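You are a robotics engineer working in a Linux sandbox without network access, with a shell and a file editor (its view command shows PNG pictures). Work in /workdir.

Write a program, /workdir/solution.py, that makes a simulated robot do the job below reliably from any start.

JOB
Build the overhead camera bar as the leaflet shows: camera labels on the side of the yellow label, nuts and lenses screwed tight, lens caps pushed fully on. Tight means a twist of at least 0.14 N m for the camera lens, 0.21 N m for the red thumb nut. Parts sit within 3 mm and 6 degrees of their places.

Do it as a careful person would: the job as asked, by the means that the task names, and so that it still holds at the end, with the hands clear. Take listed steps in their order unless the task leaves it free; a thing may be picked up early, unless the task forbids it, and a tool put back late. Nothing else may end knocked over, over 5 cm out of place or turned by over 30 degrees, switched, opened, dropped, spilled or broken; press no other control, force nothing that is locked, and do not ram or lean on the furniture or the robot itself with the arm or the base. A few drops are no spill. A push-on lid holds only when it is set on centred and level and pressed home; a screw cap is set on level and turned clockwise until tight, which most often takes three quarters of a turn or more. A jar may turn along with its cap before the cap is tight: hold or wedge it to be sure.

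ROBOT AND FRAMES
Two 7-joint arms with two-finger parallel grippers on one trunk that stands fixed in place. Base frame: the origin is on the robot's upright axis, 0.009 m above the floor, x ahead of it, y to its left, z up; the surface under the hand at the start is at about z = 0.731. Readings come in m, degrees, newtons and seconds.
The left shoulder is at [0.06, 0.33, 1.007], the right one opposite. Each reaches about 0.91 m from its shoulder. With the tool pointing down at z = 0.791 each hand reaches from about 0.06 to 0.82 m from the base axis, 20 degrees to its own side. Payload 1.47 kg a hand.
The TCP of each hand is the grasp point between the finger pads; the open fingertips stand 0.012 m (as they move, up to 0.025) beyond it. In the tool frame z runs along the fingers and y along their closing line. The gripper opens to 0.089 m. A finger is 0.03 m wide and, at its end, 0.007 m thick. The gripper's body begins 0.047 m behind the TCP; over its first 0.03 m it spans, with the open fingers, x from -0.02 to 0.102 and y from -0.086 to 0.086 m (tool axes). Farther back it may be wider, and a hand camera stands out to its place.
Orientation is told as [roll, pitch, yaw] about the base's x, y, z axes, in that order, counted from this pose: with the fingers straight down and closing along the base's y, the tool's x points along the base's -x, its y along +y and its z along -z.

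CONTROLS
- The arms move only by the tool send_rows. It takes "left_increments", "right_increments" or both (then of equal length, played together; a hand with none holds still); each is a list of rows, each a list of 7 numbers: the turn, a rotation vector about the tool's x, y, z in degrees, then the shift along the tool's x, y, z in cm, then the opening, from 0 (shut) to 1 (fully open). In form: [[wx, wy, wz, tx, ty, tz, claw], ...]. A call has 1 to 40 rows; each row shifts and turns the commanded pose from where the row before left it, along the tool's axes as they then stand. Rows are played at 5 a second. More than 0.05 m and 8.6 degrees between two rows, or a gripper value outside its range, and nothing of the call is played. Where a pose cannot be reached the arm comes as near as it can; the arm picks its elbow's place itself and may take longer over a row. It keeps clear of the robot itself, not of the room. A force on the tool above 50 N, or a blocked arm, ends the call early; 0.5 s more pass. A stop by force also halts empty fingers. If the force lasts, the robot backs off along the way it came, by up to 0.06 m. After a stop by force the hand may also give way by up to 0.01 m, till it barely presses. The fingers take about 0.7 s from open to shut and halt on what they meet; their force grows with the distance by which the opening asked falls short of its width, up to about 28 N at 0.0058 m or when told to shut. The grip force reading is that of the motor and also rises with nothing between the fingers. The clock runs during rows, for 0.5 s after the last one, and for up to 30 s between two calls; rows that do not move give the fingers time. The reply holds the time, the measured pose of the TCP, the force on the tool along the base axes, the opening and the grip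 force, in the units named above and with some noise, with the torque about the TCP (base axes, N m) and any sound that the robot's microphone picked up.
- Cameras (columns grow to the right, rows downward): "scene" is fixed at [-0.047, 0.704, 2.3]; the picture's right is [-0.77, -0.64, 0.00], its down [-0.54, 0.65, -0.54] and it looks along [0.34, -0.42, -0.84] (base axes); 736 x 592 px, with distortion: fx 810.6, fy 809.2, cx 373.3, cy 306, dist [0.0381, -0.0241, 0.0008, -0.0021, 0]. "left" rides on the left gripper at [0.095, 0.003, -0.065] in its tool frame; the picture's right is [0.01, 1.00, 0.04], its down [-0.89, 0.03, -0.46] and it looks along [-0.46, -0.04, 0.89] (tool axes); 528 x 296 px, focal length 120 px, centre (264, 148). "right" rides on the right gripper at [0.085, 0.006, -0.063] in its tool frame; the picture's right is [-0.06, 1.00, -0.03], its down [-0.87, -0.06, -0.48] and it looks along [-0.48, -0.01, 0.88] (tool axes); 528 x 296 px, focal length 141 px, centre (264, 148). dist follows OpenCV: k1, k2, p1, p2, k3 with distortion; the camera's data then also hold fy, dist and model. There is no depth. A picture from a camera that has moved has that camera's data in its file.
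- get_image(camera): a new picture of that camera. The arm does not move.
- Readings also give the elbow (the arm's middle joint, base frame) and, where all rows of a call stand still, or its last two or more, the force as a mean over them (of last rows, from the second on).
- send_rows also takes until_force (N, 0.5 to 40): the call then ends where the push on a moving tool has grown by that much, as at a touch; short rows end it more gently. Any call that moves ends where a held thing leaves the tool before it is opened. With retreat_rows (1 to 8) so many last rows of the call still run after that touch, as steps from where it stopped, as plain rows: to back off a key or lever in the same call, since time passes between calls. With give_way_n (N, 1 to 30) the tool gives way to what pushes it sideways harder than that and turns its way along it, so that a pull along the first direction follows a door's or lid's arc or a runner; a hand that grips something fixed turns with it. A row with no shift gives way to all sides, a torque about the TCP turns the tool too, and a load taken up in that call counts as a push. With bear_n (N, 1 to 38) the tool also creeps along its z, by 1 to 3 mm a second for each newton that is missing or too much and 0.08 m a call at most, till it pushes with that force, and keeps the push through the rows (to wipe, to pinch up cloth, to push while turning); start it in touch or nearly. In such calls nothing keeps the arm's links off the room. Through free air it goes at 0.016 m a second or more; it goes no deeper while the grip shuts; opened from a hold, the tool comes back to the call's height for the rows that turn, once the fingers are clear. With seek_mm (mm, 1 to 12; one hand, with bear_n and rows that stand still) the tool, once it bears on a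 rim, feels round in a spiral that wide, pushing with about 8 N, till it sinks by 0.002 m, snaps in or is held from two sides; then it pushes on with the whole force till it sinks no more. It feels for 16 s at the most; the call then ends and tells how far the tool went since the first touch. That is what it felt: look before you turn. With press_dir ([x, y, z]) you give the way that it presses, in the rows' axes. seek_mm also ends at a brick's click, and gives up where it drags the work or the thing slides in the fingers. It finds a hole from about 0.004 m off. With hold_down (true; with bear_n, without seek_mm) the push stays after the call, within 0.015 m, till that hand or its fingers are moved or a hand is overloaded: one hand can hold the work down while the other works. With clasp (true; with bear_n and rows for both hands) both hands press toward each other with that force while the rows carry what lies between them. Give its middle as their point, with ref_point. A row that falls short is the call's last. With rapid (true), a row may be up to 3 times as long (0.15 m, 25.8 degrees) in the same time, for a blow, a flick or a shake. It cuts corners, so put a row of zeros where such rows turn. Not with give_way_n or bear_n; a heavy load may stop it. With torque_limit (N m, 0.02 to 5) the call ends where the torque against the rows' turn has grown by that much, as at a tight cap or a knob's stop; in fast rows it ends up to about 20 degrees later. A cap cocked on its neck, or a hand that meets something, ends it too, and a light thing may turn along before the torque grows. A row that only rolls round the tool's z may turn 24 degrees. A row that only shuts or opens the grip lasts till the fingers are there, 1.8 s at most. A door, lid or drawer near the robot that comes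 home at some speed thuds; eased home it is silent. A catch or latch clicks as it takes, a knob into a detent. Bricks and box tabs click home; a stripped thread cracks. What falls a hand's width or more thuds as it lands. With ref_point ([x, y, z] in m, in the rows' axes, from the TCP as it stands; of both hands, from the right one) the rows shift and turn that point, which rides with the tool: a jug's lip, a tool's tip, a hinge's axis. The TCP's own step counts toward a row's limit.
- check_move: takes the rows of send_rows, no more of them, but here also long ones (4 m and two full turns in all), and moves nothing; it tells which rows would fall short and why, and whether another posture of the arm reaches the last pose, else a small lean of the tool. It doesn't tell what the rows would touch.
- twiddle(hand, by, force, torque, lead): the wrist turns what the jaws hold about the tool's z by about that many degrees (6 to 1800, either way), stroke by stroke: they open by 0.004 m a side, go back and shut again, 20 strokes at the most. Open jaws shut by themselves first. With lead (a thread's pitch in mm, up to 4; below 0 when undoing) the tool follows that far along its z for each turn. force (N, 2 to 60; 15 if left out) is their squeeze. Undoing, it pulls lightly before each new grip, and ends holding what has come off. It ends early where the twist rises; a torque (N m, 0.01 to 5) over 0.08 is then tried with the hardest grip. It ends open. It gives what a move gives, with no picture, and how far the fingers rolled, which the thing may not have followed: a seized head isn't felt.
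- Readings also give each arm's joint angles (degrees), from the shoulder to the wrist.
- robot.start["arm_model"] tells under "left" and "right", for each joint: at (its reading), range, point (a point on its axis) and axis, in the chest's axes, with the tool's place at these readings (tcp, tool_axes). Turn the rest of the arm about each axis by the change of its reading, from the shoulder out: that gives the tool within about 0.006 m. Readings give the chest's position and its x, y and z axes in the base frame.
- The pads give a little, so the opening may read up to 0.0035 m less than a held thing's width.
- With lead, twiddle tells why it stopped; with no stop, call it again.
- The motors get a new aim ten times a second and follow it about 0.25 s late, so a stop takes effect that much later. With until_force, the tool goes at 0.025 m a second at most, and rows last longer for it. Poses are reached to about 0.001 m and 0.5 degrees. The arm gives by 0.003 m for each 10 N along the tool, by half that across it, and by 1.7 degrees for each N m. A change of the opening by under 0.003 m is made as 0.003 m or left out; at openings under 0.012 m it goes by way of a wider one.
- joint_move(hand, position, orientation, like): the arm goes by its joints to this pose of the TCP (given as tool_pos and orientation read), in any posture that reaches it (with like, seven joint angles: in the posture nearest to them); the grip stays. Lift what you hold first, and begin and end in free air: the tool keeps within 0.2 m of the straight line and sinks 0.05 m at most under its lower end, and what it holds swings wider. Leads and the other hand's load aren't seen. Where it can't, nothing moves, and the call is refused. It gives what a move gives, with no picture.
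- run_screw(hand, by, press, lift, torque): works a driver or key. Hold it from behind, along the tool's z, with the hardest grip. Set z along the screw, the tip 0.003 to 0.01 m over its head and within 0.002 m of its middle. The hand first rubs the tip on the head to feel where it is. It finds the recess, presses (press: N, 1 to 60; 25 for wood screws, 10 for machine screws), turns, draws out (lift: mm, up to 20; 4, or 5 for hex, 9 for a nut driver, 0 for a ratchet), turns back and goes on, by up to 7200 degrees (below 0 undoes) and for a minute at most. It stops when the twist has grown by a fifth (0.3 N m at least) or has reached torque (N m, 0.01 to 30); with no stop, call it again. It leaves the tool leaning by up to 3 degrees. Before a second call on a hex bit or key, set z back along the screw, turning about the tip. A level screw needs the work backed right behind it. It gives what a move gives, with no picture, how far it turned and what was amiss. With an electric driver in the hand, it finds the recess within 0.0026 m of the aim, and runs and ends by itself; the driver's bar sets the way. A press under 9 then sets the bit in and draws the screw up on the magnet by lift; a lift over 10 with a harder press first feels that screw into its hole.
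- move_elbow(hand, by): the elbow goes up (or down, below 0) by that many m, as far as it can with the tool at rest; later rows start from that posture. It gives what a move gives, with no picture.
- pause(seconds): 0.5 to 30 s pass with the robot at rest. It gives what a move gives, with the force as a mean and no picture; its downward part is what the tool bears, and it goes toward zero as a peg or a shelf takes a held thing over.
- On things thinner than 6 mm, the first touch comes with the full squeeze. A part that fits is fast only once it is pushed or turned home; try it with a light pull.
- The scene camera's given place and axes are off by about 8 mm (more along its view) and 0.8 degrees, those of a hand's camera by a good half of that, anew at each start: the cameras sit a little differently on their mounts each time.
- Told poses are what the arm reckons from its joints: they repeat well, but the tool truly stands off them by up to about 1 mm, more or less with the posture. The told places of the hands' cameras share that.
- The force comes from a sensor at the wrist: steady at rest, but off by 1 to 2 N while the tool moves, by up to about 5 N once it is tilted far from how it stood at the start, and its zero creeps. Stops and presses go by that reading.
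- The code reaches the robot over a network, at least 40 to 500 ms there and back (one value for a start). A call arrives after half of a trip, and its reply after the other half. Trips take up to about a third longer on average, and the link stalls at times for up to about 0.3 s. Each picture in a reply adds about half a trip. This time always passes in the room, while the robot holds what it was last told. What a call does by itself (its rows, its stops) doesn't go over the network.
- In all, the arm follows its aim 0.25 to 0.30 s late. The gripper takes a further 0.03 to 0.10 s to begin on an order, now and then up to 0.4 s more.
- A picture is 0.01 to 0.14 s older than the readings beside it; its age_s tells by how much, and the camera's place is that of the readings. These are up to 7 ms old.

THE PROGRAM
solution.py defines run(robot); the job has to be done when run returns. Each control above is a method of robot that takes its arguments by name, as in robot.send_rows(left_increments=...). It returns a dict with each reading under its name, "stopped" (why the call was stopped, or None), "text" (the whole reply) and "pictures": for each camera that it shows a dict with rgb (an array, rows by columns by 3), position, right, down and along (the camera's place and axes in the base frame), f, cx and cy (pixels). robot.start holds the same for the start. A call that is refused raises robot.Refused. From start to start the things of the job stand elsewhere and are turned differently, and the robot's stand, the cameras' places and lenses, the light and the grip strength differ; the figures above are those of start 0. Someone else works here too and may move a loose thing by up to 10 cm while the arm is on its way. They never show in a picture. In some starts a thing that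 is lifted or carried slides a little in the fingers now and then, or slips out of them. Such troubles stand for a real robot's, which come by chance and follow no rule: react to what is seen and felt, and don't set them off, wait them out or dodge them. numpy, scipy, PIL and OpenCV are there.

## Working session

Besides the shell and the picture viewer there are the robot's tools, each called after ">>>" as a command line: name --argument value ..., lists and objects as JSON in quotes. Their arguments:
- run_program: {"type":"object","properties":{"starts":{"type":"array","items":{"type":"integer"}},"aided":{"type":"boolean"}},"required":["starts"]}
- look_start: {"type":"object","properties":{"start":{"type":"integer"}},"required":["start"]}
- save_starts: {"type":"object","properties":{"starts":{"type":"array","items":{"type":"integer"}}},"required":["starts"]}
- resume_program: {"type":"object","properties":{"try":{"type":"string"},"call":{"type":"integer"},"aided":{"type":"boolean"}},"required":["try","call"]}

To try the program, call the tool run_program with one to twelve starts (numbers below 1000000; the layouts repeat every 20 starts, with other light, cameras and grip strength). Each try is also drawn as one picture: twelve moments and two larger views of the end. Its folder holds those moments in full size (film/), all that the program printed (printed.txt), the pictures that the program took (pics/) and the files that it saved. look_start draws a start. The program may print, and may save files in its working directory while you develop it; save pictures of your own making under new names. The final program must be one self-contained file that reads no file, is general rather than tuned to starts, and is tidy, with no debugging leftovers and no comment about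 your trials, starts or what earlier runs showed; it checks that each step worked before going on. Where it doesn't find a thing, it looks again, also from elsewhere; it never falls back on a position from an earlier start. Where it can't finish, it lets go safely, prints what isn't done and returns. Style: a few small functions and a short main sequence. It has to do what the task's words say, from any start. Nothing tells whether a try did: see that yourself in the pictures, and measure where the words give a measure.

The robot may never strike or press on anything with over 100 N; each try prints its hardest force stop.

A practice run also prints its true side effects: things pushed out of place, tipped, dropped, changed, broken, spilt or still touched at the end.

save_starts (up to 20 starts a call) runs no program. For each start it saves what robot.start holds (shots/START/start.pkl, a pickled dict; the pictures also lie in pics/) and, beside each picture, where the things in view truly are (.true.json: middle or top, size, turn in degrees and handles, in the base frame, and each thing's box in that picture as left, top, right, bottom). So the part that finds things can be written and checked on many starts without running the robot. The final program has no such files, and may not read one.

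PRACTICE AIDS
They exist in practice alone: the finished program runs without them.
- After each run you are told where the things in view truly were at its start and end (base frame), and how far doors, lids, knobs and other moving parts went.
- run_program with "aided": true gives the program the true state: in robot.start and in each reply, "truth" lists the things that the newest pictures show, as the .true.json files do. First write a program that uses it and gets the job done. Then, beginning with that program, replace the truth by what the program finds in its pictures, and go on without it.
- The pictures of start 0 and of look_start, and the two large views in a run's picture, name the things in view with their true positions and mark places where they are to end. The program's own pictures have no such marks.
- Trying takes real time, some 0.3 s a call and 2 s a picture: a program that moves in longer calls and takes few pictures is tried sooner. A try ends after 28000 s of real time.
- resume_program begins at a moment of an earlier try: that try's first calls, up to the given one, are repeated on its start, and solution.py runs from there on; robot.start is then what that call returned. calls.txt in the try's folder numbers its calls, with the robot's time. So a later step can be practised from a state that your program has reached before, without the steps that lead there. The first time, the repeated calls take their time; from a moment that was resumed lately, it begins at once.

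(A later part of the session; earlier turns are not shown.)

```bash
cd /workdir && ls && wc -l src/*.py dev/*.py && cat src/a_core.py src/b_arm.py
```

```text
dev
pics
runs
shots
solution.py
src
start0
tmp
   79 src/a_core.py
  111 src/b_arm.py
  115 src/c_shapes.py
  149 src/d_view.py
   66 dev/base.py
   17 dev/e1.py
   41 dev/e2.py
   15 dev/e3.py
   24 dev/e4.py
   20 dev/e5.py
   27 dev/mech.py
   36 dev/mock.py
   13 dev/mont.py
   69 dev/off.py
    7 dev/t1.py
   10 dev/t2.py
    2 dev/t3.py
  801 total
"""Builds the overhead camera bar: cameras, spacers, plate, nuts, lenses, ring lights, caps.

Lengths are in metres and angles in degrees; a pose is a 4 x 4 matrix in the base frame.
"""
import itertools
from dataclasses import dataclass
from functools import cached_property

import cv2
import numpy as np
from scipy import ndimage
from scipy.spatial.transform import Rotation

X, Y, Z = np.eye(3)
norm = np.linalg.norm


class Trouble(Exception):
    """A step did not go as planned."""


# ---------------------------------------------------------------- poses

def shift(x=0.0, y=0.0, z=0.0):
    pose = np.eye(4)
    pose[:3, 3] = x, y, z
    return pose


def turn(x=0.0, y=0.0, z=0.0):
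    pose = np.eye(4)
    pose[:3, :3] = cv2.Rodrigues(np.radians([x, y, z]))[0]
    return pose


def inv(pose):
    return np.linalg.inv(pose)


def apply(pose, points):
    return np.asarray(points) @ pose[:3, :3].T + pose[:3, 3]


def unit(v):
    return v / np.maximum(norm(v, axis=-1, keepdims=True), 1e-12)


def wrap(angle, period=360):
    return (angle + period / 2) % period - period / 2


def heading(v):
    return np.degrees(np.arctan2(v[1], v[0]))


def angle_about(axis, a, b):
    return np.degrees(np.arctan2(axis @ np.cross(a, b), a @ b))


def turn_between(a, b):
    """The rotation vector, in a's axes, that turns pose a into pose b."""
    return Rotation.from_matrix(a[:3, :3].T @ b[:3, :3]).as_rotvec(degrees=True)


def at_height(pose, z):
    return shift(z=z - pose[2, 3]) @ pose


def tool_pose(point, yaw, lean=0.0):
    """Fingers down and the hand camera towards yaw; a lean tips the fingers that way."""
    return shift(*point) @ turn(z=yaw) @ turn(x=180) @ turn(y=lean)


def camera_pose(picture):
    pose = shift(*picture["position"])
    pose[:3, :3] = Rotation.from_matrix(np.c_[picture["right"], picture["down"], picture["along"]]).as_matrix()
    return pose


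# ---------------------------------------------------------------- arms

FULL_OPENING = 0.089
WRIST_DROP, WRIST_OFFSET = 0.247, 0.076
UPPER_ARM, FOREARM = 0.2977, 0.3512
UPPER_ARM_BEND, FOREARM_BEND = 10.16, 12.75


def finger_length(opening):
    """How far the fingertips stand beyond the TCP; they swing out on links as they close."""
    return np.sqrt(0.055 ** 2 - (opening / 2 - 0.009) ** 2) - 0.0297


class Arm:
    def __init__(self, robot, name):
        self.robot, self.name = robot, name
        self.side = 1 if name == "left" else -1
        self.reply = robot.start
        self.shoulder = np.add(robot.start["chest position"], robot.start["arm_model"][name]["point"][0])
        self.aim = self.pose
        self.claw = 1.0
        self.mount = inv(self.pose) @ camera_pose(robot.get_image(camera=name)["pictures"][name])
        self.mount_error, self.mount_doubt = np.eye(4), 0.008

    def read(self, what):
        return np.array(self.reply[f"{self.name}_{what}"])

    @property
    def pose(self):
        roll, pitch, yaw = self.read("orientation")
        return shift(*self.read("tool_pos")) @ turn(z=yaw) @ turn(y=pitch) @ turn(x=roll) @ turn(y=180)

    def joints(self, pose, spare=0.008, roll_limit=150):
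        """The joint angles that reach a pose with the elbow up, or None."""
        along = pose[:3, 2]
        flange = pose[:3, 3] - WRIST_DROP * along - self.shoulder
        forearm = unit(flange * [1, 1, 0]) - 0.3 * Z
        for _ in range(5):
            offset = unit(forearm - (forearm @ along) * along)
            wrist = flange - WRIST_OFFSET * offset
            reach, out = norm(wrist), unit(wrist * [1, 1, 0])
            rise = np.arcsin(wrist[2] / reach)
            at_shoulder, at_wrist = (np.arccos(np.clip((a * a + reach ** 2 - b * b) / (2 * a * reach), -1, 1))
                                     for a, b in ((UPPER_ARM, FOREARM), (FOREARM, UPPER_ARM)))
            slope = rise - at_wrist - np.radians(FOREARM_BEND)
            forearm = np.cos(slope) * out + np.sin(slope) * Z
        hinge = unit(np.cross(forearm, along))
        second = 90 - np.degrees(rise + at_shoulder) - UPPER_ARM_BEND
        angles = [-self.side * heading(out), second, 0.0, 90 - np.degrees(slope) - second,
                  -self.side * angle_about(forearm, np.cross(Z, out), hinge), angle_about(hinge, forearm, along),
                  self.side * angle_about(-along, offset, pose[:3, 0])]
        fits = (0.2 < reach < UPPER_ARM + FOREARM - spare and wrist[0] > 0.05
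                and abs(angles[4]) < 130 and 15 < angles[5] < 150 and abs(angles[6]) < roll_limit)
        return angles if fits else None

    def call(self, control, **arguments):
        self.reply = getattr(self.robot, control)(**arguments)
        self.aim = self.pose
        return self.reply["stopped"]

    def play(self, poses, **options):
        """Sends the tool through the poses, one row each; returns why it stopped early, if it did."""
        for first in range(0, len(poses), 40):
            chain = [self.aim] + poses[first:first + 40]
            rows = [[*turn_between(a, b).tolist(), *(100 * (inv(a) @ b)[:3, 3]).tolist(), self.claw]
                    for a, b in zip(chain, chain[1:])]
            stopped = self.call("send_rows", **{self.name + "_increments": rows}, **options)
            if stopped:
                return stopped
            if norm(chain[-1][:3, 3] - self.aim[:3, 3]) < 0.003 and "bear_n" not in options:
                self.aim = chain[-1]
        return None

    def way(self, goal, step, spin=0.0):
        """Poses on the straight line to the goal, turning by spin about the upright on the way."""
        start = self.aim
        rest = turn_between(turn(z=spin) @ start, goal)
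        line = goal[:3, 3] - start[:3, 3]
        count = int(max(norm(line) / step, (abs(spin) + norm(rest)) / 8.4)) + 1
        poses = [turn(z=spin * t) @ start @ turn(*rest * t) for t in np.arange(1, count + 1) / count]
        for k, pose in enumerate(poses, 1):
            pose[:3, 3] = start[:3, 3] + line * k / count
        return poses

    def move(self, goal, step=0.03, **options):
        return self.play(self.way(goal, step), **options)

    def travel(self, goal, step=0.04):
        """A long move through free air, turning the way round that the wrist allows."""
        spin = wrap(heading(goal[:3, 1]) - heading(self.aim[:3, 1]))
        for option in (spin, spin - np.copysign(360, spin)):
            poses = self.way(goal, step, option)
            postures = [self.joints(pose, spare=0.002, roll_limit=170) for pose in poses]
            if all(postures):
                rolls = [self.read("joint angles")[6]] + [angles[6] for angles in postures]
                if np.abs(np.diff(rolls)).max() < 90:
                    return self.play(poses)
        return self.swing(goal)

    def swing(self, goal):
        """A move by the joints, which also sets the elbow upright again."""
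        angles = Rotation.from_matrix((goal @ turn(y=180))[:3, :3]).as_euler("xyz", degrees=True)
        return self.call("joint_move", hand=self.name, position=goal[:3, 3].tolist(), orientation=angles.tolist(),
                         like=[float(a) for a in self.joints(goal, spare=0.0, roll_limit=175)])

    def set_opening(self, opening):
        self.claw = float(np.clip(opening / FULL_OPENING, 0, 1))
        self.play([self.aim])
        return float(self.read("opening"))
```

```bash
cd /workdir && cat src/c_shapes.py src/d_view.py
```

```text
# ---------------------------------------------------------------- shapes

MM = 0.001


@dataclass
class Solid:
    """An upright box with round corners, or a cylinder if they are as round as can be."""
    centre: np.ndarray
    half: np.ndarray
    corner: float
    hole: bool = False

    @cached_property
    def outline(self):
        """Points round its foot, and the direction of the outline at each."""
        flat = self.half[:2] - self.corner
        angles = (np.arange(64) + 0.5) * np.pi / 32
        rim = np.c_[np.cos(angles), np.sin(angles)]
        rim = np.sign(rim) * flat + rim * self.corner
        rim = np.vstack([rim, rim[:1]])
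        along = np.r_[0, np.cumsum(norm(np.diff(rim, axis=0), axis=1))]
        stops = np.linspace(0, along[-1], 4 * int(3 + along[-1] / 0.01), endpoint=False)
        points, ahead = (np.stack([np.interp(at, along, rim[:, 0]), np.interp(at, along, rim[:, 1]), 0 * at], 1)
                         for at in (stops, stops + 1e-4))
        return points + self.centre - self.half * Z, unit(ahead - points)

    def edges(self, eye):
        """Points on the edges that may show from the eye, and the edges' directions."""
        foot, direction = self.outline
        height = 2 * self.half * Z
        points, directions = [foot, foot + height], [direction, direction]
        if not self.hole and self.distance(eye * [1, 1, 0] + self.centre * Z) > MM:
            bearing = wrap(heading((foot - eye).T) - heading(self.centre - eye))
            rungs = np.linspace(0, 1, int(2 + height[2] / 0.0025))[1:-1, None]
            points += [foot[bearing.argmin()] + rungs * height, foot[bearing.argmax()] + rungs * height]
            directions += [Z + 0 * rungs] * 2
        return np.vstack(points), np.vstack(directions)

    def distance(self, points):
        beyond = np.abs(points - self.centre) - self.half
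        across = norm(np.maximum(beyond[..., :2] + self.corner, 0), axis=-1) - self.corner
        return np.maximum(across, beyond[..., 2])

    def hides(self, points, eye, margin):
        """Whether it stands, grown by the margin, between each point and the eye."""
        start, ray = points - self.centre, eye - points + 1e-9
        half = self.half + margin
        is_round = self.corner >= self.half[0]
        half[:2] -= 0 if is_round else 0.3 * self.corner
        ends = np.sort([(-half - start) / ray, (half - start) / ray], axis=0)
        enter, leave = np.maximum(ends[0].max(-1), 0), np.minimum(ends[1].min(-1), 1)
        if is_round:
            length = (ray[..., :2] ** 2).sum(-1)
            nearest = -(start[..., :2] * ray[..., :2]).sum(-1) / length
            chord = np.sqrt(np.maximum(nearest ** 2 + (half[0] ** 2 - (start[..., :2] ** 2).sum(-1)) / length, 0))
            enter, leave = np.maximum(enter, nearest - chord), np.minimum(leave, nearest + chord)
        return enter < leave


def box(length, width, low, high, corner=1.0, x=0.0, y=0.0, hole=False):
    """A solid from measures in millimetres."""
    return Solid(np.array([x, y, (low + high) / 2]) * MM, np.array([length, width, high - low]) * MM / 2,
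                 corner * MM, hole)


def disc(diameter, low, high, **more):
    return box(diameter, diameter, low, high, diameter / 2, **more)


POCKETS, STUDS = (-125, 0, 125), (-62.5, 62.5)
SHAPES = {
    "bar": [box(350, 56, 0, 20, 3)] + [box(41.5, 41.5, 14, 20, 0.5, x, hole=True) for x in POCKETS]
           + [disc(6, 20, 71.5, x=x) for x in STUDS],
    "camera": [box(40, 40, 0, 36, 2.5), disc(32, 36, 44), disc(26.5, 38, 44, hole=True)],
    "spacer": [disc(18, 0, 30), disc(7, 0, 30, hole=True)],
    "plate": [box(310, 46, 0, 5, 5)] + [disc(36, 0, 5, x=x, hole=True) for x in POCKETS]
             + [disc(7.5, 0, 5, x=x, hole=True) for x in STUDS],
    "nut": [disc(28, 6, 18), disc(16, 0, 6), disc(7, 0, 18, hole=True)],
    "lens": [disc(32, 5, 40), disc(25, 0, 5)],
    "ring light": [disc(54, 0, 14), disc(34, 0, 14, hole=True)],
    "cap": [disc(38, 0, 12)],
}


def hand_shape(opening):
    """The gripper in its tool frame, with the fingers first."""
    gap, tip = opening / 2 / MM, finger_length(opening) / MM
    return ([box(31, 8, tip - 25, tip, y=side * (gap + 4)) for side in (1, -1)]
            + [box(32, 14, tip - 50, tip - 25, y=side * (gap + 7)) for side in (1, -1)]
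            + [box(36, 24, -50, tip - 45, y=side * (gap + 18)) for side in (1, -1)]
            + [box(40, 2 * gap + 86, -80, -47), box(76, 110, -160, -62)])


@dataclass(eq=False)
class Thing:
    kind: str
    pose: np.ndarray
    scale: float = 1.0

    @property
    def frame(self):
        """From the measures of its shape to the base frame."""
        return self.pose @ np.diag([self.scale] * 3 + [1])

    @property
    def solids(self):
        return [solid for solid in SHAPES[self.kind] if not solid.hole]

    def hides(self, points, eye, margin):
        back = inv(self.frame)
        points, eye = apply(back, points), apply(back, eye)
        return np.any([solid.hides(points, eye, margin) for solid in self.solids], axis=0)


# ---------------------------------------------------------------- measuring in pictures

def sample(image, pixels):
    flat = np.float32(pixels).reshape(len(pixels), -1, 2)
    values = cv2.remap(image, flat, None, cv2.INTER_LINEAR, borderMode=cv2.BORDER_REPLICATE)
    return values.reshape(pixels.shape[:-1] + image.shape[2:])


class View:
    """A picture from a hand camera."""

    def __init__(self, arm, picture, opening):
        self.arm, self.opening = arm, opening
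        self.told = camera_pose(picture)
        self.tool = self.told @ inv(arm.mount)
        self.focal, self.middle = picture["f"], np.array([picture["cx"], picture["cy"]]) - 0.5
        self.rgb = cv2.GaussianBlur(np.float32(picture["rgb"]), (0, 0), 0.7)

    @property
    def pose(self):
        return self.told @ self.arm.mount_error

    def project(self, points):
        local = apply(inv(self.pose), points)
        return local[..., :2] / np.maximum(local[..., 2:], 1e-3) * self.focal + self.middle

    def shows(self, points, things=()):
        """Whether each point is in the picture, and behind neither the gripper nor the things."""
        pixels, eye, back = self.project(points), self.pose[:3, 3], inv(self.tool)
        shown = ((pixels > 4) & (pixels < np.array(self.rgb.shape[1::-1]) - 5)).all(-1)
        for solid in hand_shape(self.opening):
            shown[shown] = ~solid.hides(apply(back, points[shown]), apply(back, eye), self.arm.mount_doubt)
        for thing in things:
            shown[shown] = ~thing.hides(points[shown], eye, -0.3 * MM)
        return shown

    def contrast(self, pixels, normals):
        """The change of colour across each pixel, as a share of the brightness there."""
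        ahead, behind = sample(self.rgb, pixels + 0.7 * normals), sample(self.rgb, pixels - 0.7 * normals)
        return norm(ahead - behind, axis=-1), norm(ahead + behind, axis=-1) / 2 + 40

    def edges(self, thing, others=()):
        """The points of a thing's edges that should show, their pixels and their normals in the picture."""
        eye = apply(inv(thing.frame), self.pose[:3, 3])
        points, directions = map(np.vstack, zip(*(solid.edges(eye) for solid in SHAPES[thing.kind])))
        shown = self.shows(apply(thing.frame, points), {thing, *others})
        points, directions = points[shown], directions[shown]
        pixels = self.project(apply(thing.frame, points))
        along = unit(self.project(apply(thing.frame, points + 1e-4 * directions)) - pixels)
        return points, pixels, along[:, ::-1] * [1, -1]

    def match(self, thing, others=(), slack=0):
        """Finds a thing's edges, which may lie some pixels (slack) from where they are expected."""
        points, pixels, normals = self.edges(thing, others)
        if len(points) < 20:
            return None
        if slack:
            shifts = np.mgrid[-slack:slack + 1, -slack:slack + 1].reshape(2, -1).T
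            change, level = self.contrast(pixels[:, None] + shifts, normals[:, None])
            pixels = pixels + shifts[np.tanh(change / level / 0.2).mean(0).argmax()]
        steps = np.arange(-2.5, 2.6, 0.25)
        change, level = self.contrast(pixels[:, None] + steps[:, None] * normals[:, None], normals[:, None])
        change /= level.mean(1, keepdims=True)
        peaks = (change == ndimage.maximum_filter1d(change, 3)) & (np.abs(steps) < 2.5)
        best = (change * peaks * np.exp(-steps ** 2 / 6)).argmax(1)
        strength = (change * peaks)[np.arange(len(best)), best]
        crest = np.maximum(change - 0.7 * strength[:, None], 1e-9) * (np.abs(steps - steps[best, None]) < 1.3)
        offsets = crest @ steps / crest.sum(1)
        return Match(self, thing, points, pixels + offsets[:, None] * normals, normals, np.tanh(strength / 0.1) ** 2)


@dataclass
class Match:
    """Where a view shows points of a thing's edges."""
    view: View
    thing: Thing
    points: np.ndarray
    pixels: np.ndarray
    normals: np.ndarray
    weights: np.ndarray

    def misses(self):
        return ((self.pixels - self.view.project(apply(self.thing.frame, self.points))) * self.normals).sum(1)

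    def quality(self):
        return np.mean(self.weights * np.exp(-self.misses() ** 2))

    def slopes(self):
        """How the edges shift in the picture as the thing moves, as it grows, and as the camera moves."""
        world = apply(self.thing.frame, self.points)
        local = apply(inv(self.view.pose), world)
        pull = np.c_[self.normals, -(self.normals * local[:, :2]).sum(1) / local[:, 2]] * self.view.focal / local[:, 2:]
        push, lever = pull @ self.view.pose[:3, :3].T, world - self.thing.pose[:3, 3]
        return (np.c_[push, np.radians(np.cross(lever, push))], (push * lever).sum(1),
                -np.c_[pull, np.radians(np.cross(local, pull))])


def robust_step(slopes, matches, doubts, tolerance):
    """The change of the unknowns, each within about its doubt, that best removes the misses."""
    misses = np.concatenate([match.misses() for match in matches])
    weights = np.concatenate([match.weights for match in matches]) / (1 + (misses / tolerance) ** 2) ** 2
    scaled = np.vstack(slopes) * doubts
    return doubts * np.linalg.solve(scaled.T * weights @ scaled + np.eye(len(doubts)), scaled.T * weights @ misses)


def nudged(pose, step):
    return shift(*pose[:3, 3] + step[:3]) @ turn(*step[3:]) @ shift(*-pose[:3, 3]) @ pose


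FLAT = np.array([0.01, 0.01, 0, 0, 0, 5.0])


def fit(thing, views, others=(), doubts=FLAT, slack=4):
    """Moves a thing to where the views show it; returns how well its edges then fit, from 0 to 1."""
    for search in (slack, 0, 0):
        matches = [match for view in views if (match := view.match(thing, others, search))]
        if not matches:
            return 0.0
        for tolerance in (2 + search, 1.5, 0.8, 0.8):
            step = robust_step([match.slopes()[0] for match in matches], matches, doubts, tolerance)
            thing.pose = nudged(thing.pose, step)
    return np.average([match.quality() for match in matches], weights=[len(match.points) for match in matches])


def adjust(things, views, arms):
    """Fits the things, their common height and size, and the cameras' seats to all views at once."""
    doubts = np.r_[0.01, 0.05, ([0.005] * 3 + [0.5] * 3) * 2, np.tile(FLAT, len(things))]
    for search in (7, 3, 0, 0, 0):
        matches = [match for view in views for thing in things if (match := view.match(thing, things, search))
                   and norm(thing.pose[:2, 3] - view.pose[:2, 3]) < 0.25]
        for tolerance in (2 + search, 1.5 + search / 2, 1.5, 0.8):
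            slopes = []
            for match in matches:
                moved, grown, reseated = match.slopes()
                block = np.zeros((len(grown), len(doubts)))
                block[:, 0], block[:, 1] = moved[:, 2], grown
                block[:, 2 + 6 * arms.index(match.view.arm):][:, :6] = reseated
                block[:, 14 + 6 * things.index(match.thing):][:, :6] = moved
                slopes.append(block)
            step = robust_step(slopes, matches, doubts, tolerance)
            for arm, part in zip(arms, step[2:14].reshape(2, 6)):
                arm.mount_error = arm.mount_error @ shift(*part[:3]) @ turn(*part[3:])
            for thing, part in zip(things, step[14:].reshape(-1, 6)):
                thing.pose = shift(z=step[0]) @ nudged(thing.pose, part)
                thing.scale *= 1 + step[1]
        for arm in arms:
            arm.mount_doubt = 1.5 * MM
```

```bash
cd /workdir && cat dev/off.py dev/mech.py dev/e5.py dev/t1.py dev/t3.py dev/mock.py
```

```text
# offline helpers: exec src and load recorded views
import glob,pickle,types,sys,time,os
for f in sorted(glob.glob('/workdir/src/[a-y]_*.py')): exec(compile(open(f).read(),f,'exec'))
np.set_printoptions(precision=4,suppress=True,linewidth=200)
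NAMES={'camera bar':'bar','clamp plate':'plate','blue camera':'camera','ring light':'ring light','orange lens cap':'cap','bar spacer':'spacer','camera lens':'lens','red thumb nut':'nut'}
def load(run):
    raw=pickle.load(open(f'/workdir/runs/{run}/views.pkl','rb')); arms={}; views=[]
    for v in raw:
        if v['cam'] not in arms:
            a=Arm.__new__(Arm); a.name=v['cam']; a.side=1 if a.name=='left' else -1; a.shoulder=np.array([.06,.33*a.side,1.007]); a.mount=v['mount']; a.mount_error=np.eye(4); a.mount_doubt=.008; arms[a.name]=a
        w=View(arms[v['cam']],v,v['opening']); w.tag=v['tag']; w.raw=v; views.append(w)
    return [arms[k] for k in sorted(arms)],views
def truth_things(views):
    T={}
    for v in views:
        for t in v.raw['truth']: T[t['name'],tuple(t['centre'])]=t
    s=[t['size'][0]/.35 for t in T.values() if t['name']=='camera bar'][0]; out=[]
    for t in T.values():
        if t['name'] not in NAMES: continue
        k=NAMES[t['name']]; P=shift(*t['centre'])@turn(z=t['yaw'])
        if t['tilt']==90: P=P@turn(y=-90)
        out.append(Thing(k,P@shift(z=-t['size'][2]/2),s))
    z0=np.mean([t.pose[2,3] for t in out if t.kind not in('lens','plate')])
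    for t in out:
        if t.kind not in('lens','plate'): t.pose[2,3]=z0
    return out
def crop(view,thing,others=(),size=300,zoom=None,draw=True,centre=None,span=None):
    pts,px,nr=view.edges(thing,others)
    if len(px)<3: return np.zeros((size,size,3),np.uint8)
    c=(px.min(0)+px.max(0))/2 if centre is None else view.project(centre); r=span or (px.max(0)-px.min(0)).max()/2+6
    k=size/2/r; M=np.array([[k,0,size/2-k*c[0]],[0,k,size/2-k*c[1]]])
    im=cv2.warpAffine(np.ascontiguousarray(view.raw['rgb'][:,:,::-1]),M,(size,size),flags=cv2.INTER_CUBIC)
    im=(255*(im/255.)**.7).astype(np.uint8)
    if draw:
        for p in px@M[:,:2].T+M[:,2]: cv2.circle(im,tuple(np.round(p*16).astype(int)),14,(0,255,0),-1,cv2.LINE_AA,4)
    return im
def sheet(ims,n=5,name='/workdir/tmp/m.png'):
    ims=list(ims)
    while len(ims)%n: ims.append(ims[0]*0)
    cv2.imwrite(name,np.vstack([np.hstack(ims[i:i+n]) for i in range(0,len(ims),n)]))
def err6(P): return np.r_[P[:3,3]*1000,turn_between(np.eye(4),P)]
def calibrated(n):
    arms,views=load(f'010_start{n}'); errs,ts=pickle.load(open(f'/workdir/tmp/cal{n}.pkl','rb'))
    for a,e in zip(arms,errs): a.mount_error=e; a.mount_doubt=.0015
    return arms,views,[Thing(*t) for t in ts]
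def regress(sets,maxd=.22):
    from collections import defaultdict
    G=defaultdict(list)
    for views,things in sets:
        for v in views:
            for t in things:
                if norm(t.pose[:3,3]-v.pose[:3,3])>maxd+(.1 if t.kind in('bar','plate') else 0): continue
                m=v.match(t,things)
                if not m: continue
                push=m.slopes()[0][:,:3]@t.frame[:3,:3]; miss=m.misses()
                for k,s in enumerate(SHAPES[t.kind]):
                    q=m.points-s.centre; b=np.abs(q[:,:2])-s.half[:2]+s.corner
                    on=np.abs(norm(np.maximum(b,0),axis=1)-s.corner)<1e-4
                    n=unit(np.maximum(b,0)*np.sign(q[:,:2]))
                    for name,sel in (('top',np.abs(q[:,2]-s.half[2])<1e-6),('bot',np.abs(q[:,2]+s.half[2])<1e-6),('side',np.abs(q[:,2])<s.half[2]-1e-6)):
                        i=on&sel
                        G[t.kind,tuple(np.round(np.r_[2*s.half[:2],s.centre[2]-s.half[2],s.centre[2]+s.half[2]]*1000,1).tolist()),name].append(np.c_[(push[i,:2]*n[i]).sum(1)/2000,push[i,2]/1000,miss[i],m.weights[i]])
    for key,r in G.items():
        r=np.vstack(r)
        if len(r)<150: continue
        x=np.zeros(2)
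        for _ in range(20):
            w=r[:,3]/(1+((r[:,2]-r[:,:2]@x)/.7)**2)**2; x=np.linalg.solve(r[:,:2].T*w@r[:,:2]+np.eye(2),r[:,:2].T*w@r[:,2])
        print(key,len(r),'dD %.2f dz %.2f mad %.2f w %.2f'%(*x,np.median(np.abs(r[:,2]-r[:,:2]@x)),r[:,3].mean()))
import pickle, time
VIEWS=[]
def st(a,tag):
    p=a.pose; e=(p[:3,3]-a.aim[:3,3])*1000
    print(f"{tag}: t={a.reply['clock']} xy={p[:2,3]} h={1000*(p[2,3]-Z0):.1f} e={np.round(e,1)} F={a.read('force')} T={a.read('ft_torque')} w={a.read('opening')} gf={a.read('grip_force')}", (a.reply['stopped'] or '')[:150], a.reply.get('sound',''))
def pic(a,tag=''):
    r=a.robot.get_image(camera=a.name); v=dict(r['pictures'][a.name]); v.update(tag=tag,cam=a.name,tool=a.pose,mount=a.mount,opening=float(a.read('opening')),truth=r.get('truth'),q=a.read('joint angles')); VIEWS.append(v); pickle.dump(VIEWS,open('views.pkl','wb')); return v
def tr(a,name,near=None,show=True):
    ts=[t for t in pic(a,name)['truth'] if name in t['name']]
    if near is not None: ts=sorted(ts,key=lambda t:norm(np.array(t['centre'][:2])-near))[:1]
    if show: print('  truth',[(t['centre'],t['yaw'],t['tilt'],t['foot_top_z']) for t in ts])
    return ts
def pick(a,xy,yaw,w,tip,tag,H=0.14,name=None,lean=0):
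    a.claw=min(1,(w+.02)/.089)
    for i in range(3):
        a.travel(tool_pose([*xy,Z0+H],yaw,lean)); a.move(tool_pose([*xy,Z0+.075],yaw,lean))
        ts=tr(a,name or tag,xy,False)
        if not ts or norm(np.array(ts[0]['centre'][:2])-xy)<.003: break
        print('moved',xy,ts[0]['centre']); xy=np.array(ts[0]['centre'][:2]); a.move(at_height(a.aim,Z0+H))
    a.move(tool_pose([*xy,Z0+tip+finger_length(w)],yaw,lean),.005,until_force=3)
    a.set_opening(0); st(a,tag+' grip')
    a.move(at_height(a.aim,Z0+H)); a.play([a.aim]*3); st(a,tag+' up'); pic(a,tag+' held')
def place(a,xy,yaw,top,bottom,tag,H=0.14,force=6):
    a.travel(tool_pose([*xy,Z0+H],yaw)); a.move(tool_pose([*xy,Z0+top],yaw)); st(a,tag+' over'); pic(a,tag+' over')
    a.move(tool_pose([*xy,Z0+bottom],yaw),.002,until_force=force); a.reply['stopped']=str(a.reply['stopped'])[:14]; st(a,tag+' down')
def release(a,w,tag,H=0.14):
    a.set_opening(w+.012); a.move(at_height(a.aim,Z0+H)); tr(a,tag,a.aim[:2,3])
def run(robot):
    global Z0
    T={tuple(t['centre']):t for t in robot.start['truth']}
    Z0=[t for t in T.values() if t['name']=='camera bar'][0]['foot_top_z'][0]
    L,R=Arm(robot,'left'),Arm(robot,'right')
    park=lambda a: tool_pose([0.3,a.side*0.62,1.05],a.side*50)
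    R.swing(park(R))
    for a in (L,R):
        first=True
        for x,y,lean in ((.46,.58,10),(.46,.38,10),(.46,.18,10),(.67,.18,10),(.69,.38,10),(.64,.58,10)):
            g=tool_pose([x,a.side*y,0.945],-90*a.side,lean)
            (a.swing if first else a.travel)(g); first=False
            a.call('pause',seconds=.5); pic(a,'survey')
        t=min([t for t in T.values() if t['name'] in('blue camera','orange lens cap')],key=lambda t:norm(np.array(t['centre'][:2])-[.53,a.side*.28]))
        c=np.array(t['centre']); d=c[:2]-a.shoulder[:2]; hd=heading(d)
        c[:2]=a.shoulder[:2]+unit(d)*np.clip(norm(d),.45,.58)
        for yaw,lean,back in ((-110,0,.09),(-110,25,0),(-40,0,0),(-40,0,.09),(40,0,.09),(40,0,0),(110,25,0),(110,0,.09)):
            g=tool_pose([c[0],c[1],Z0+.11],hd+yaw)@shift(x=-back)@turn(y=lean)
            a.travel(g); a.call('pause',seconds=.5); pic(a,'orbit')
        a.travel(at_height(a.aim,.95)); a.swing(park(a))
exec(open('/workdir/dev/off.py').read())
for n in (4,5,6,7,11,19):
    arms,views=load(f'010_start{n}'); things=truth_things(views); true=[t.pose.copy() for t in things]; s0=things[0].scale
    t0=time.time(); adjust(things,views,arms)
    print(n,round(time.time()-t0,1),'s',np.round(err6(arms[0].mount_error),2),np.round(err6(arms[1].mount_error),2),round(things[0].scale/s0,4))
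    e=np.array([t.pose[:3,3]-p[:3,3] for t,p in zip(things,true)])*1000; print('   mean',np.round(e.mean(0),2),'sd',np.round(e.std(0),2))
    pickle.dump(([a.mount_error for a in arms],[(t.kind,t.pose,t.scale) for t in things]),open(f'/workdir/tmp/cal{n}.pkl','wb'))
exec(open('/workdir/dev/off.py').read())
regress([calibrated(n)[1:] for n in (4,5,6,7,11,19)])
import pickle,sys,runpy,json,numpy as np,os
from scipy.spatial.transform import Rotation as Rot
D=np.diag([-1.,1,-1])
class Robot:
    class Refused(Exception): pass
    def __init__(s,n):
        s.start=pickle.load(open(f'/workdir/shots/{n}/start.pkl','rb'))
        s.start['truth']=json.load(open(f'/workdir/shots/{n}/pics/000_scene.true.json'))['things']
        s.r=dict(s.start); s.n=0
    def put(s,h,p,R):
        s.r=dict(s.r); s.r[h+'_tool_pos']=list(p); s.r[h+'_orientation']=list(Rot.from_matrix(R@D).as_euler('xyz',degrees=True)); s.n+=1
        P=np.eye(4);P[:3,:3]=R;P[:3,3]=p
        a=G['Arm'].__new__(G['Arm']); a.side=1 if h=='left' else -1; a.shoulder=np.array([.06,.33*a.side,1.007])
        q=a.joints(P,0,175)
        if q is None: print('MOCK unreachable',h,np.round(p,3),np.round(s.r[h+'_orientation']))
        else: s.r[h+'_joint angles']=q
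        return s.r
    def send_rows(s,**k):
        json.dumps(k)
        for h in ('left','right'):
            if h+'_increments' in k:
                p=np.array(s.r[h+'_tool_pos']);R=Rot.from_euler('xyz',s.r[h+'_orientation'],degrees=True).as_matrix()@D
                for r in k[h+'_increments']:
                    assert np.linalg.norm(r[3:6])<=5 and (np.linalg.norm(r[:3])<=8.6 or (np.linalg.norm(r[:2])<1e-6 and abs(r[2])<=24)) and 0<=r[6]<=1,r
                    p=p+R@np.array(r[3:6])/100;R=R@Rot.from_rotvec(r[:3],degrees=True).as_matrix(); s.r['clock']+=.2
                s.put(h,p,R); s.r['clock']+=.7
        return s.r
    def joint_move(s,hand,position,orientation,like=None):
        json.dumps([position,orientation,like]); s.r['clock']+=3
        return s.put(hand,np.array(position),Rot.from_euler('xyz',orientation,degrees=True).as_matrix()@D)
    def pause(s,seconds): s.r['clock']+=seconds; return s.r
    def get_image(s,camera): return dict(pictures=s.start['pictures'],truth=s.start['truth'])
os.chdir('/workdir/tmp')
G=runpy.run_path('/workdir/solution.py')
for n in sys.argv[1:]:
    r=Robot(int(n)); G['run'](r); print(n,'ok',r.n,round(r.r['clock']))
```

View /workdir/start0/pics/000_scene.png

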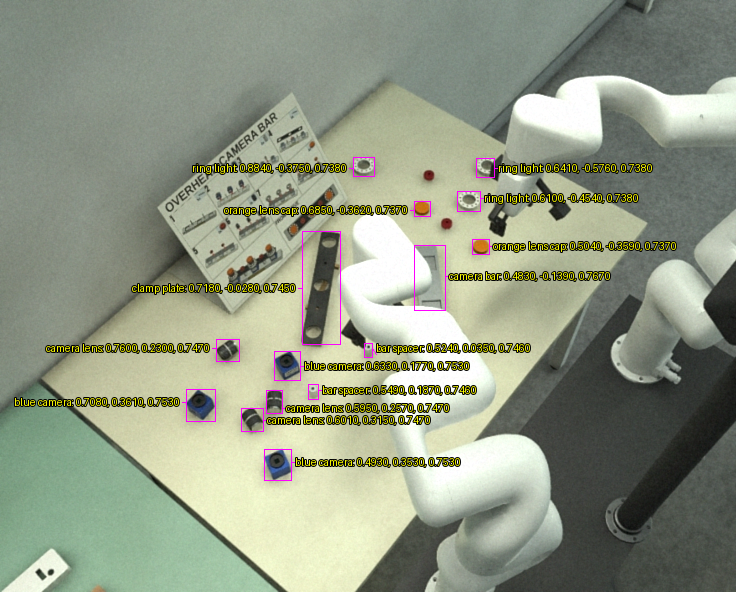

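```bash
cd /workdir && cat dev/mont.py && ls runs && ls tmp && ls shots | head -50 && cat shots/0/pics/000_scene.true.json | head -80
```

```text
import sys,pickle,numpy as np,cv2
vs=pickle.load(open(sys.argv[1],'rb'))
idx=eval(sys.argv[2]) if len(sys.argv)>2 else range(len(vs))
sc=float(sys.argv[3]) if len(sys.argv)>3 else 1
crop=eval(sys.argv[4]) if len(sys.argv)>4 else (0,528)
ims=[]
for i in idx:
    v=vs[i]; im=cv2.resize(v['rgb'][:,:,::-1],(528,296))[:,crop[0]:crop[1]]
    im=cv2.resize(im,None,fx=sc,fy=sc,interpolation=cv2.INTER_CUBIC); cv2.putText(im,f"{i} {v.get('tag','')}",(5,20),0,.6,(0,0,255),2); ims.append(im)
n=max(1,int(1600//ims[0].shape[1]))
n=min(n,len(ims))
while len(ims)%n: ims.append(ims[0]*0)
cv2.imwrite('/workdir/tmp/m.png',np.vstack([np.hstack(ims[i:i+n]) for i in range(0,len(ims),n)]))
002_start1
004_start0
005_start20
006_start1
007_start21
008_start21
009_start0
009_start11
009_start13
009_start14
009_start17
009_start18
009_start19
009_start2
009_start4
009_start5
009_start6
009_start7
010_start11
010_start19
010_start4
010_start5
010_start6
010_start7
cal11.pkl
cal19.pkl
cal4.pkl
cal5.pkl
cal6.pkl
cal7.pkl
hs.png
hs.py
lay.png
lay.py
leaf.png
m.png
sheet.py
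sheet0.png
sheet1.png
sheet2.png
sheet3.png
sheet4.png
views.pkl
0
1
10
1000
1001
11
12
13
14
15
16
17
18
19
2
20
21
22
23
24
25
26
27
3
4
40
41
5
6
7
8
9
{"time_s": 0.0, "things": [{"name": "camera bar", "centre": [0.483, -0.139, 0.767], "size": [0.351, 0.056, 0.072], "yaw": -47.0, "tilt": 0, "foot_top_z": [0.731, 0.803], "box": [414, 245, 445, 310]}, {"name": "clamp plate", "centre": [0.718, -0.028, 0.745], "size": [0.311, 0.046, 0.005], "yaw": 123.0, "tilt": 0, "foot_top_z": [0.742, 0.747], "box": [302, 231, 340, 344]}, {"name": "blue camera", "centre": [0.493, 0.353, 0.753], "size": [0.04, 0.04, 0.044], "yaw": 156.0, "tilt": 0, "foot_top_z": [0.731, 0.775], "box": [264, 449, 291, 480]}, {"name": "ring light", "centre": [0.641, -0.576, 0.738], "size": [0.054, 0.054, 0.014], "yaw": 108.0, "tilt": 0, "foot_top_z": [0.731, 0.745], "box": [476, 158, 494, 177]}, {"name": "orange lens cap", "centre": [0.747, -0.241, 0.737], "size": [0.038, 0.038, 0.012], "yaw": 141.0, "tilt": 0, "foot_top_z": [0.731, 0.743]}, {"name": "blue camera", "centre": [0.708, 0.361, 0.753], "size": [0.04, 0.04, 0.044], "yaw": 6.0, "tilt": 0, "foot_top_z": [0.731, 0.775], "box": [186, 389, 215, 421]}, {"name": "ring light", "centre": [0.884, -0.375, 0.738], "size": [0.054, 0.054, 0.014], "yaw": 58.0, "tilt": 0, "foot_top_z": [0.731, 0.745], "box": [353, 157, 374, 176]}, {"name": "orange lens cap", "centre": [0.504, -0.359, 0.737], "size": [0.038, 0.038, 0.012], "yaw": 88.0, "tilt": 0, "foot_top_z": [0.731, 0.743], "box": [472, 239, 489, 254]}, {"name": "blue camera", "centre": [0.633, 0.177, 0.753], "size": [0.04, 0.04, 0.044], "yaw": -108.0, "tilt": 0, "foot_top_z": [0.731, 0.775], "box": [274, 351, 300, 380]}, {"name": "ring light", "centre": [0.61, -0.454, 0.738], "size": [0.054, 0.054, 0.014], "yaw":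 115.0, "tilt": 0, "foot_top_z": [0.731, 0.745], "box": [457, 191, 480, 211]}, {"name": "orange lens cap", "centre": [0.685, -0.362, 0.737], "size": [0.038, 0.038, 0.012], "yaw": -21.0, "tilt": 0, "foot_top_z": [0.731, 0.743], "box": [414, 201, 430, 216]}, {"name": "bar spacer", "centre": [0.549, 0.187, 0.746], "size": [0.018, 0.018, 0.03], "yaw": -91.0, "tilt": 0, "foot_top_z": [0.731, 0.761], "box": [308, 384, 318, 399]}, {"name": "bar spacer", "centre": [0.524, 0.035, 0.746], "size": [0.018, 0.018, 0.03], "yaw": 35.0, "tilt": 0, "foot_top_z": [0.731, 0.761], "box": [364, 343, 372, 357]}, {"name": "camera lens", "centre": [0.601, 0.315, 0.747], "size": [0.032, 0.032, 0.04], "yaw": 166.0, "tilt": 90, "foot_top_z": [0.731, 0.763], "box": [241, 408, 263, 431]}, {"name": "camera lens", "centre": [0.76, 0.23, 0.747], "size": [0.032, 0.032, 0.04], "yaw": -99.0, "tilt": 90, "foot_top_z": [0.731, 0.763], "box": [216, 339, 239, 361]}, {"name": "camera lens", "centre": [0.595, 0.257, 0.747], "size": [0.032, 0.032, 0.04], "yaw": 130.0, "tilt": 90, "foot_top_z": [0.731, 0.763], "box": [266, 390, 282, 413]}]}
```

```bash
cd /workdir && python3 dev/mont.py runs/010_start4/views.pkl "list(range(0,6))+list(range(14,20))" 1
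```

```text
(no output)
```

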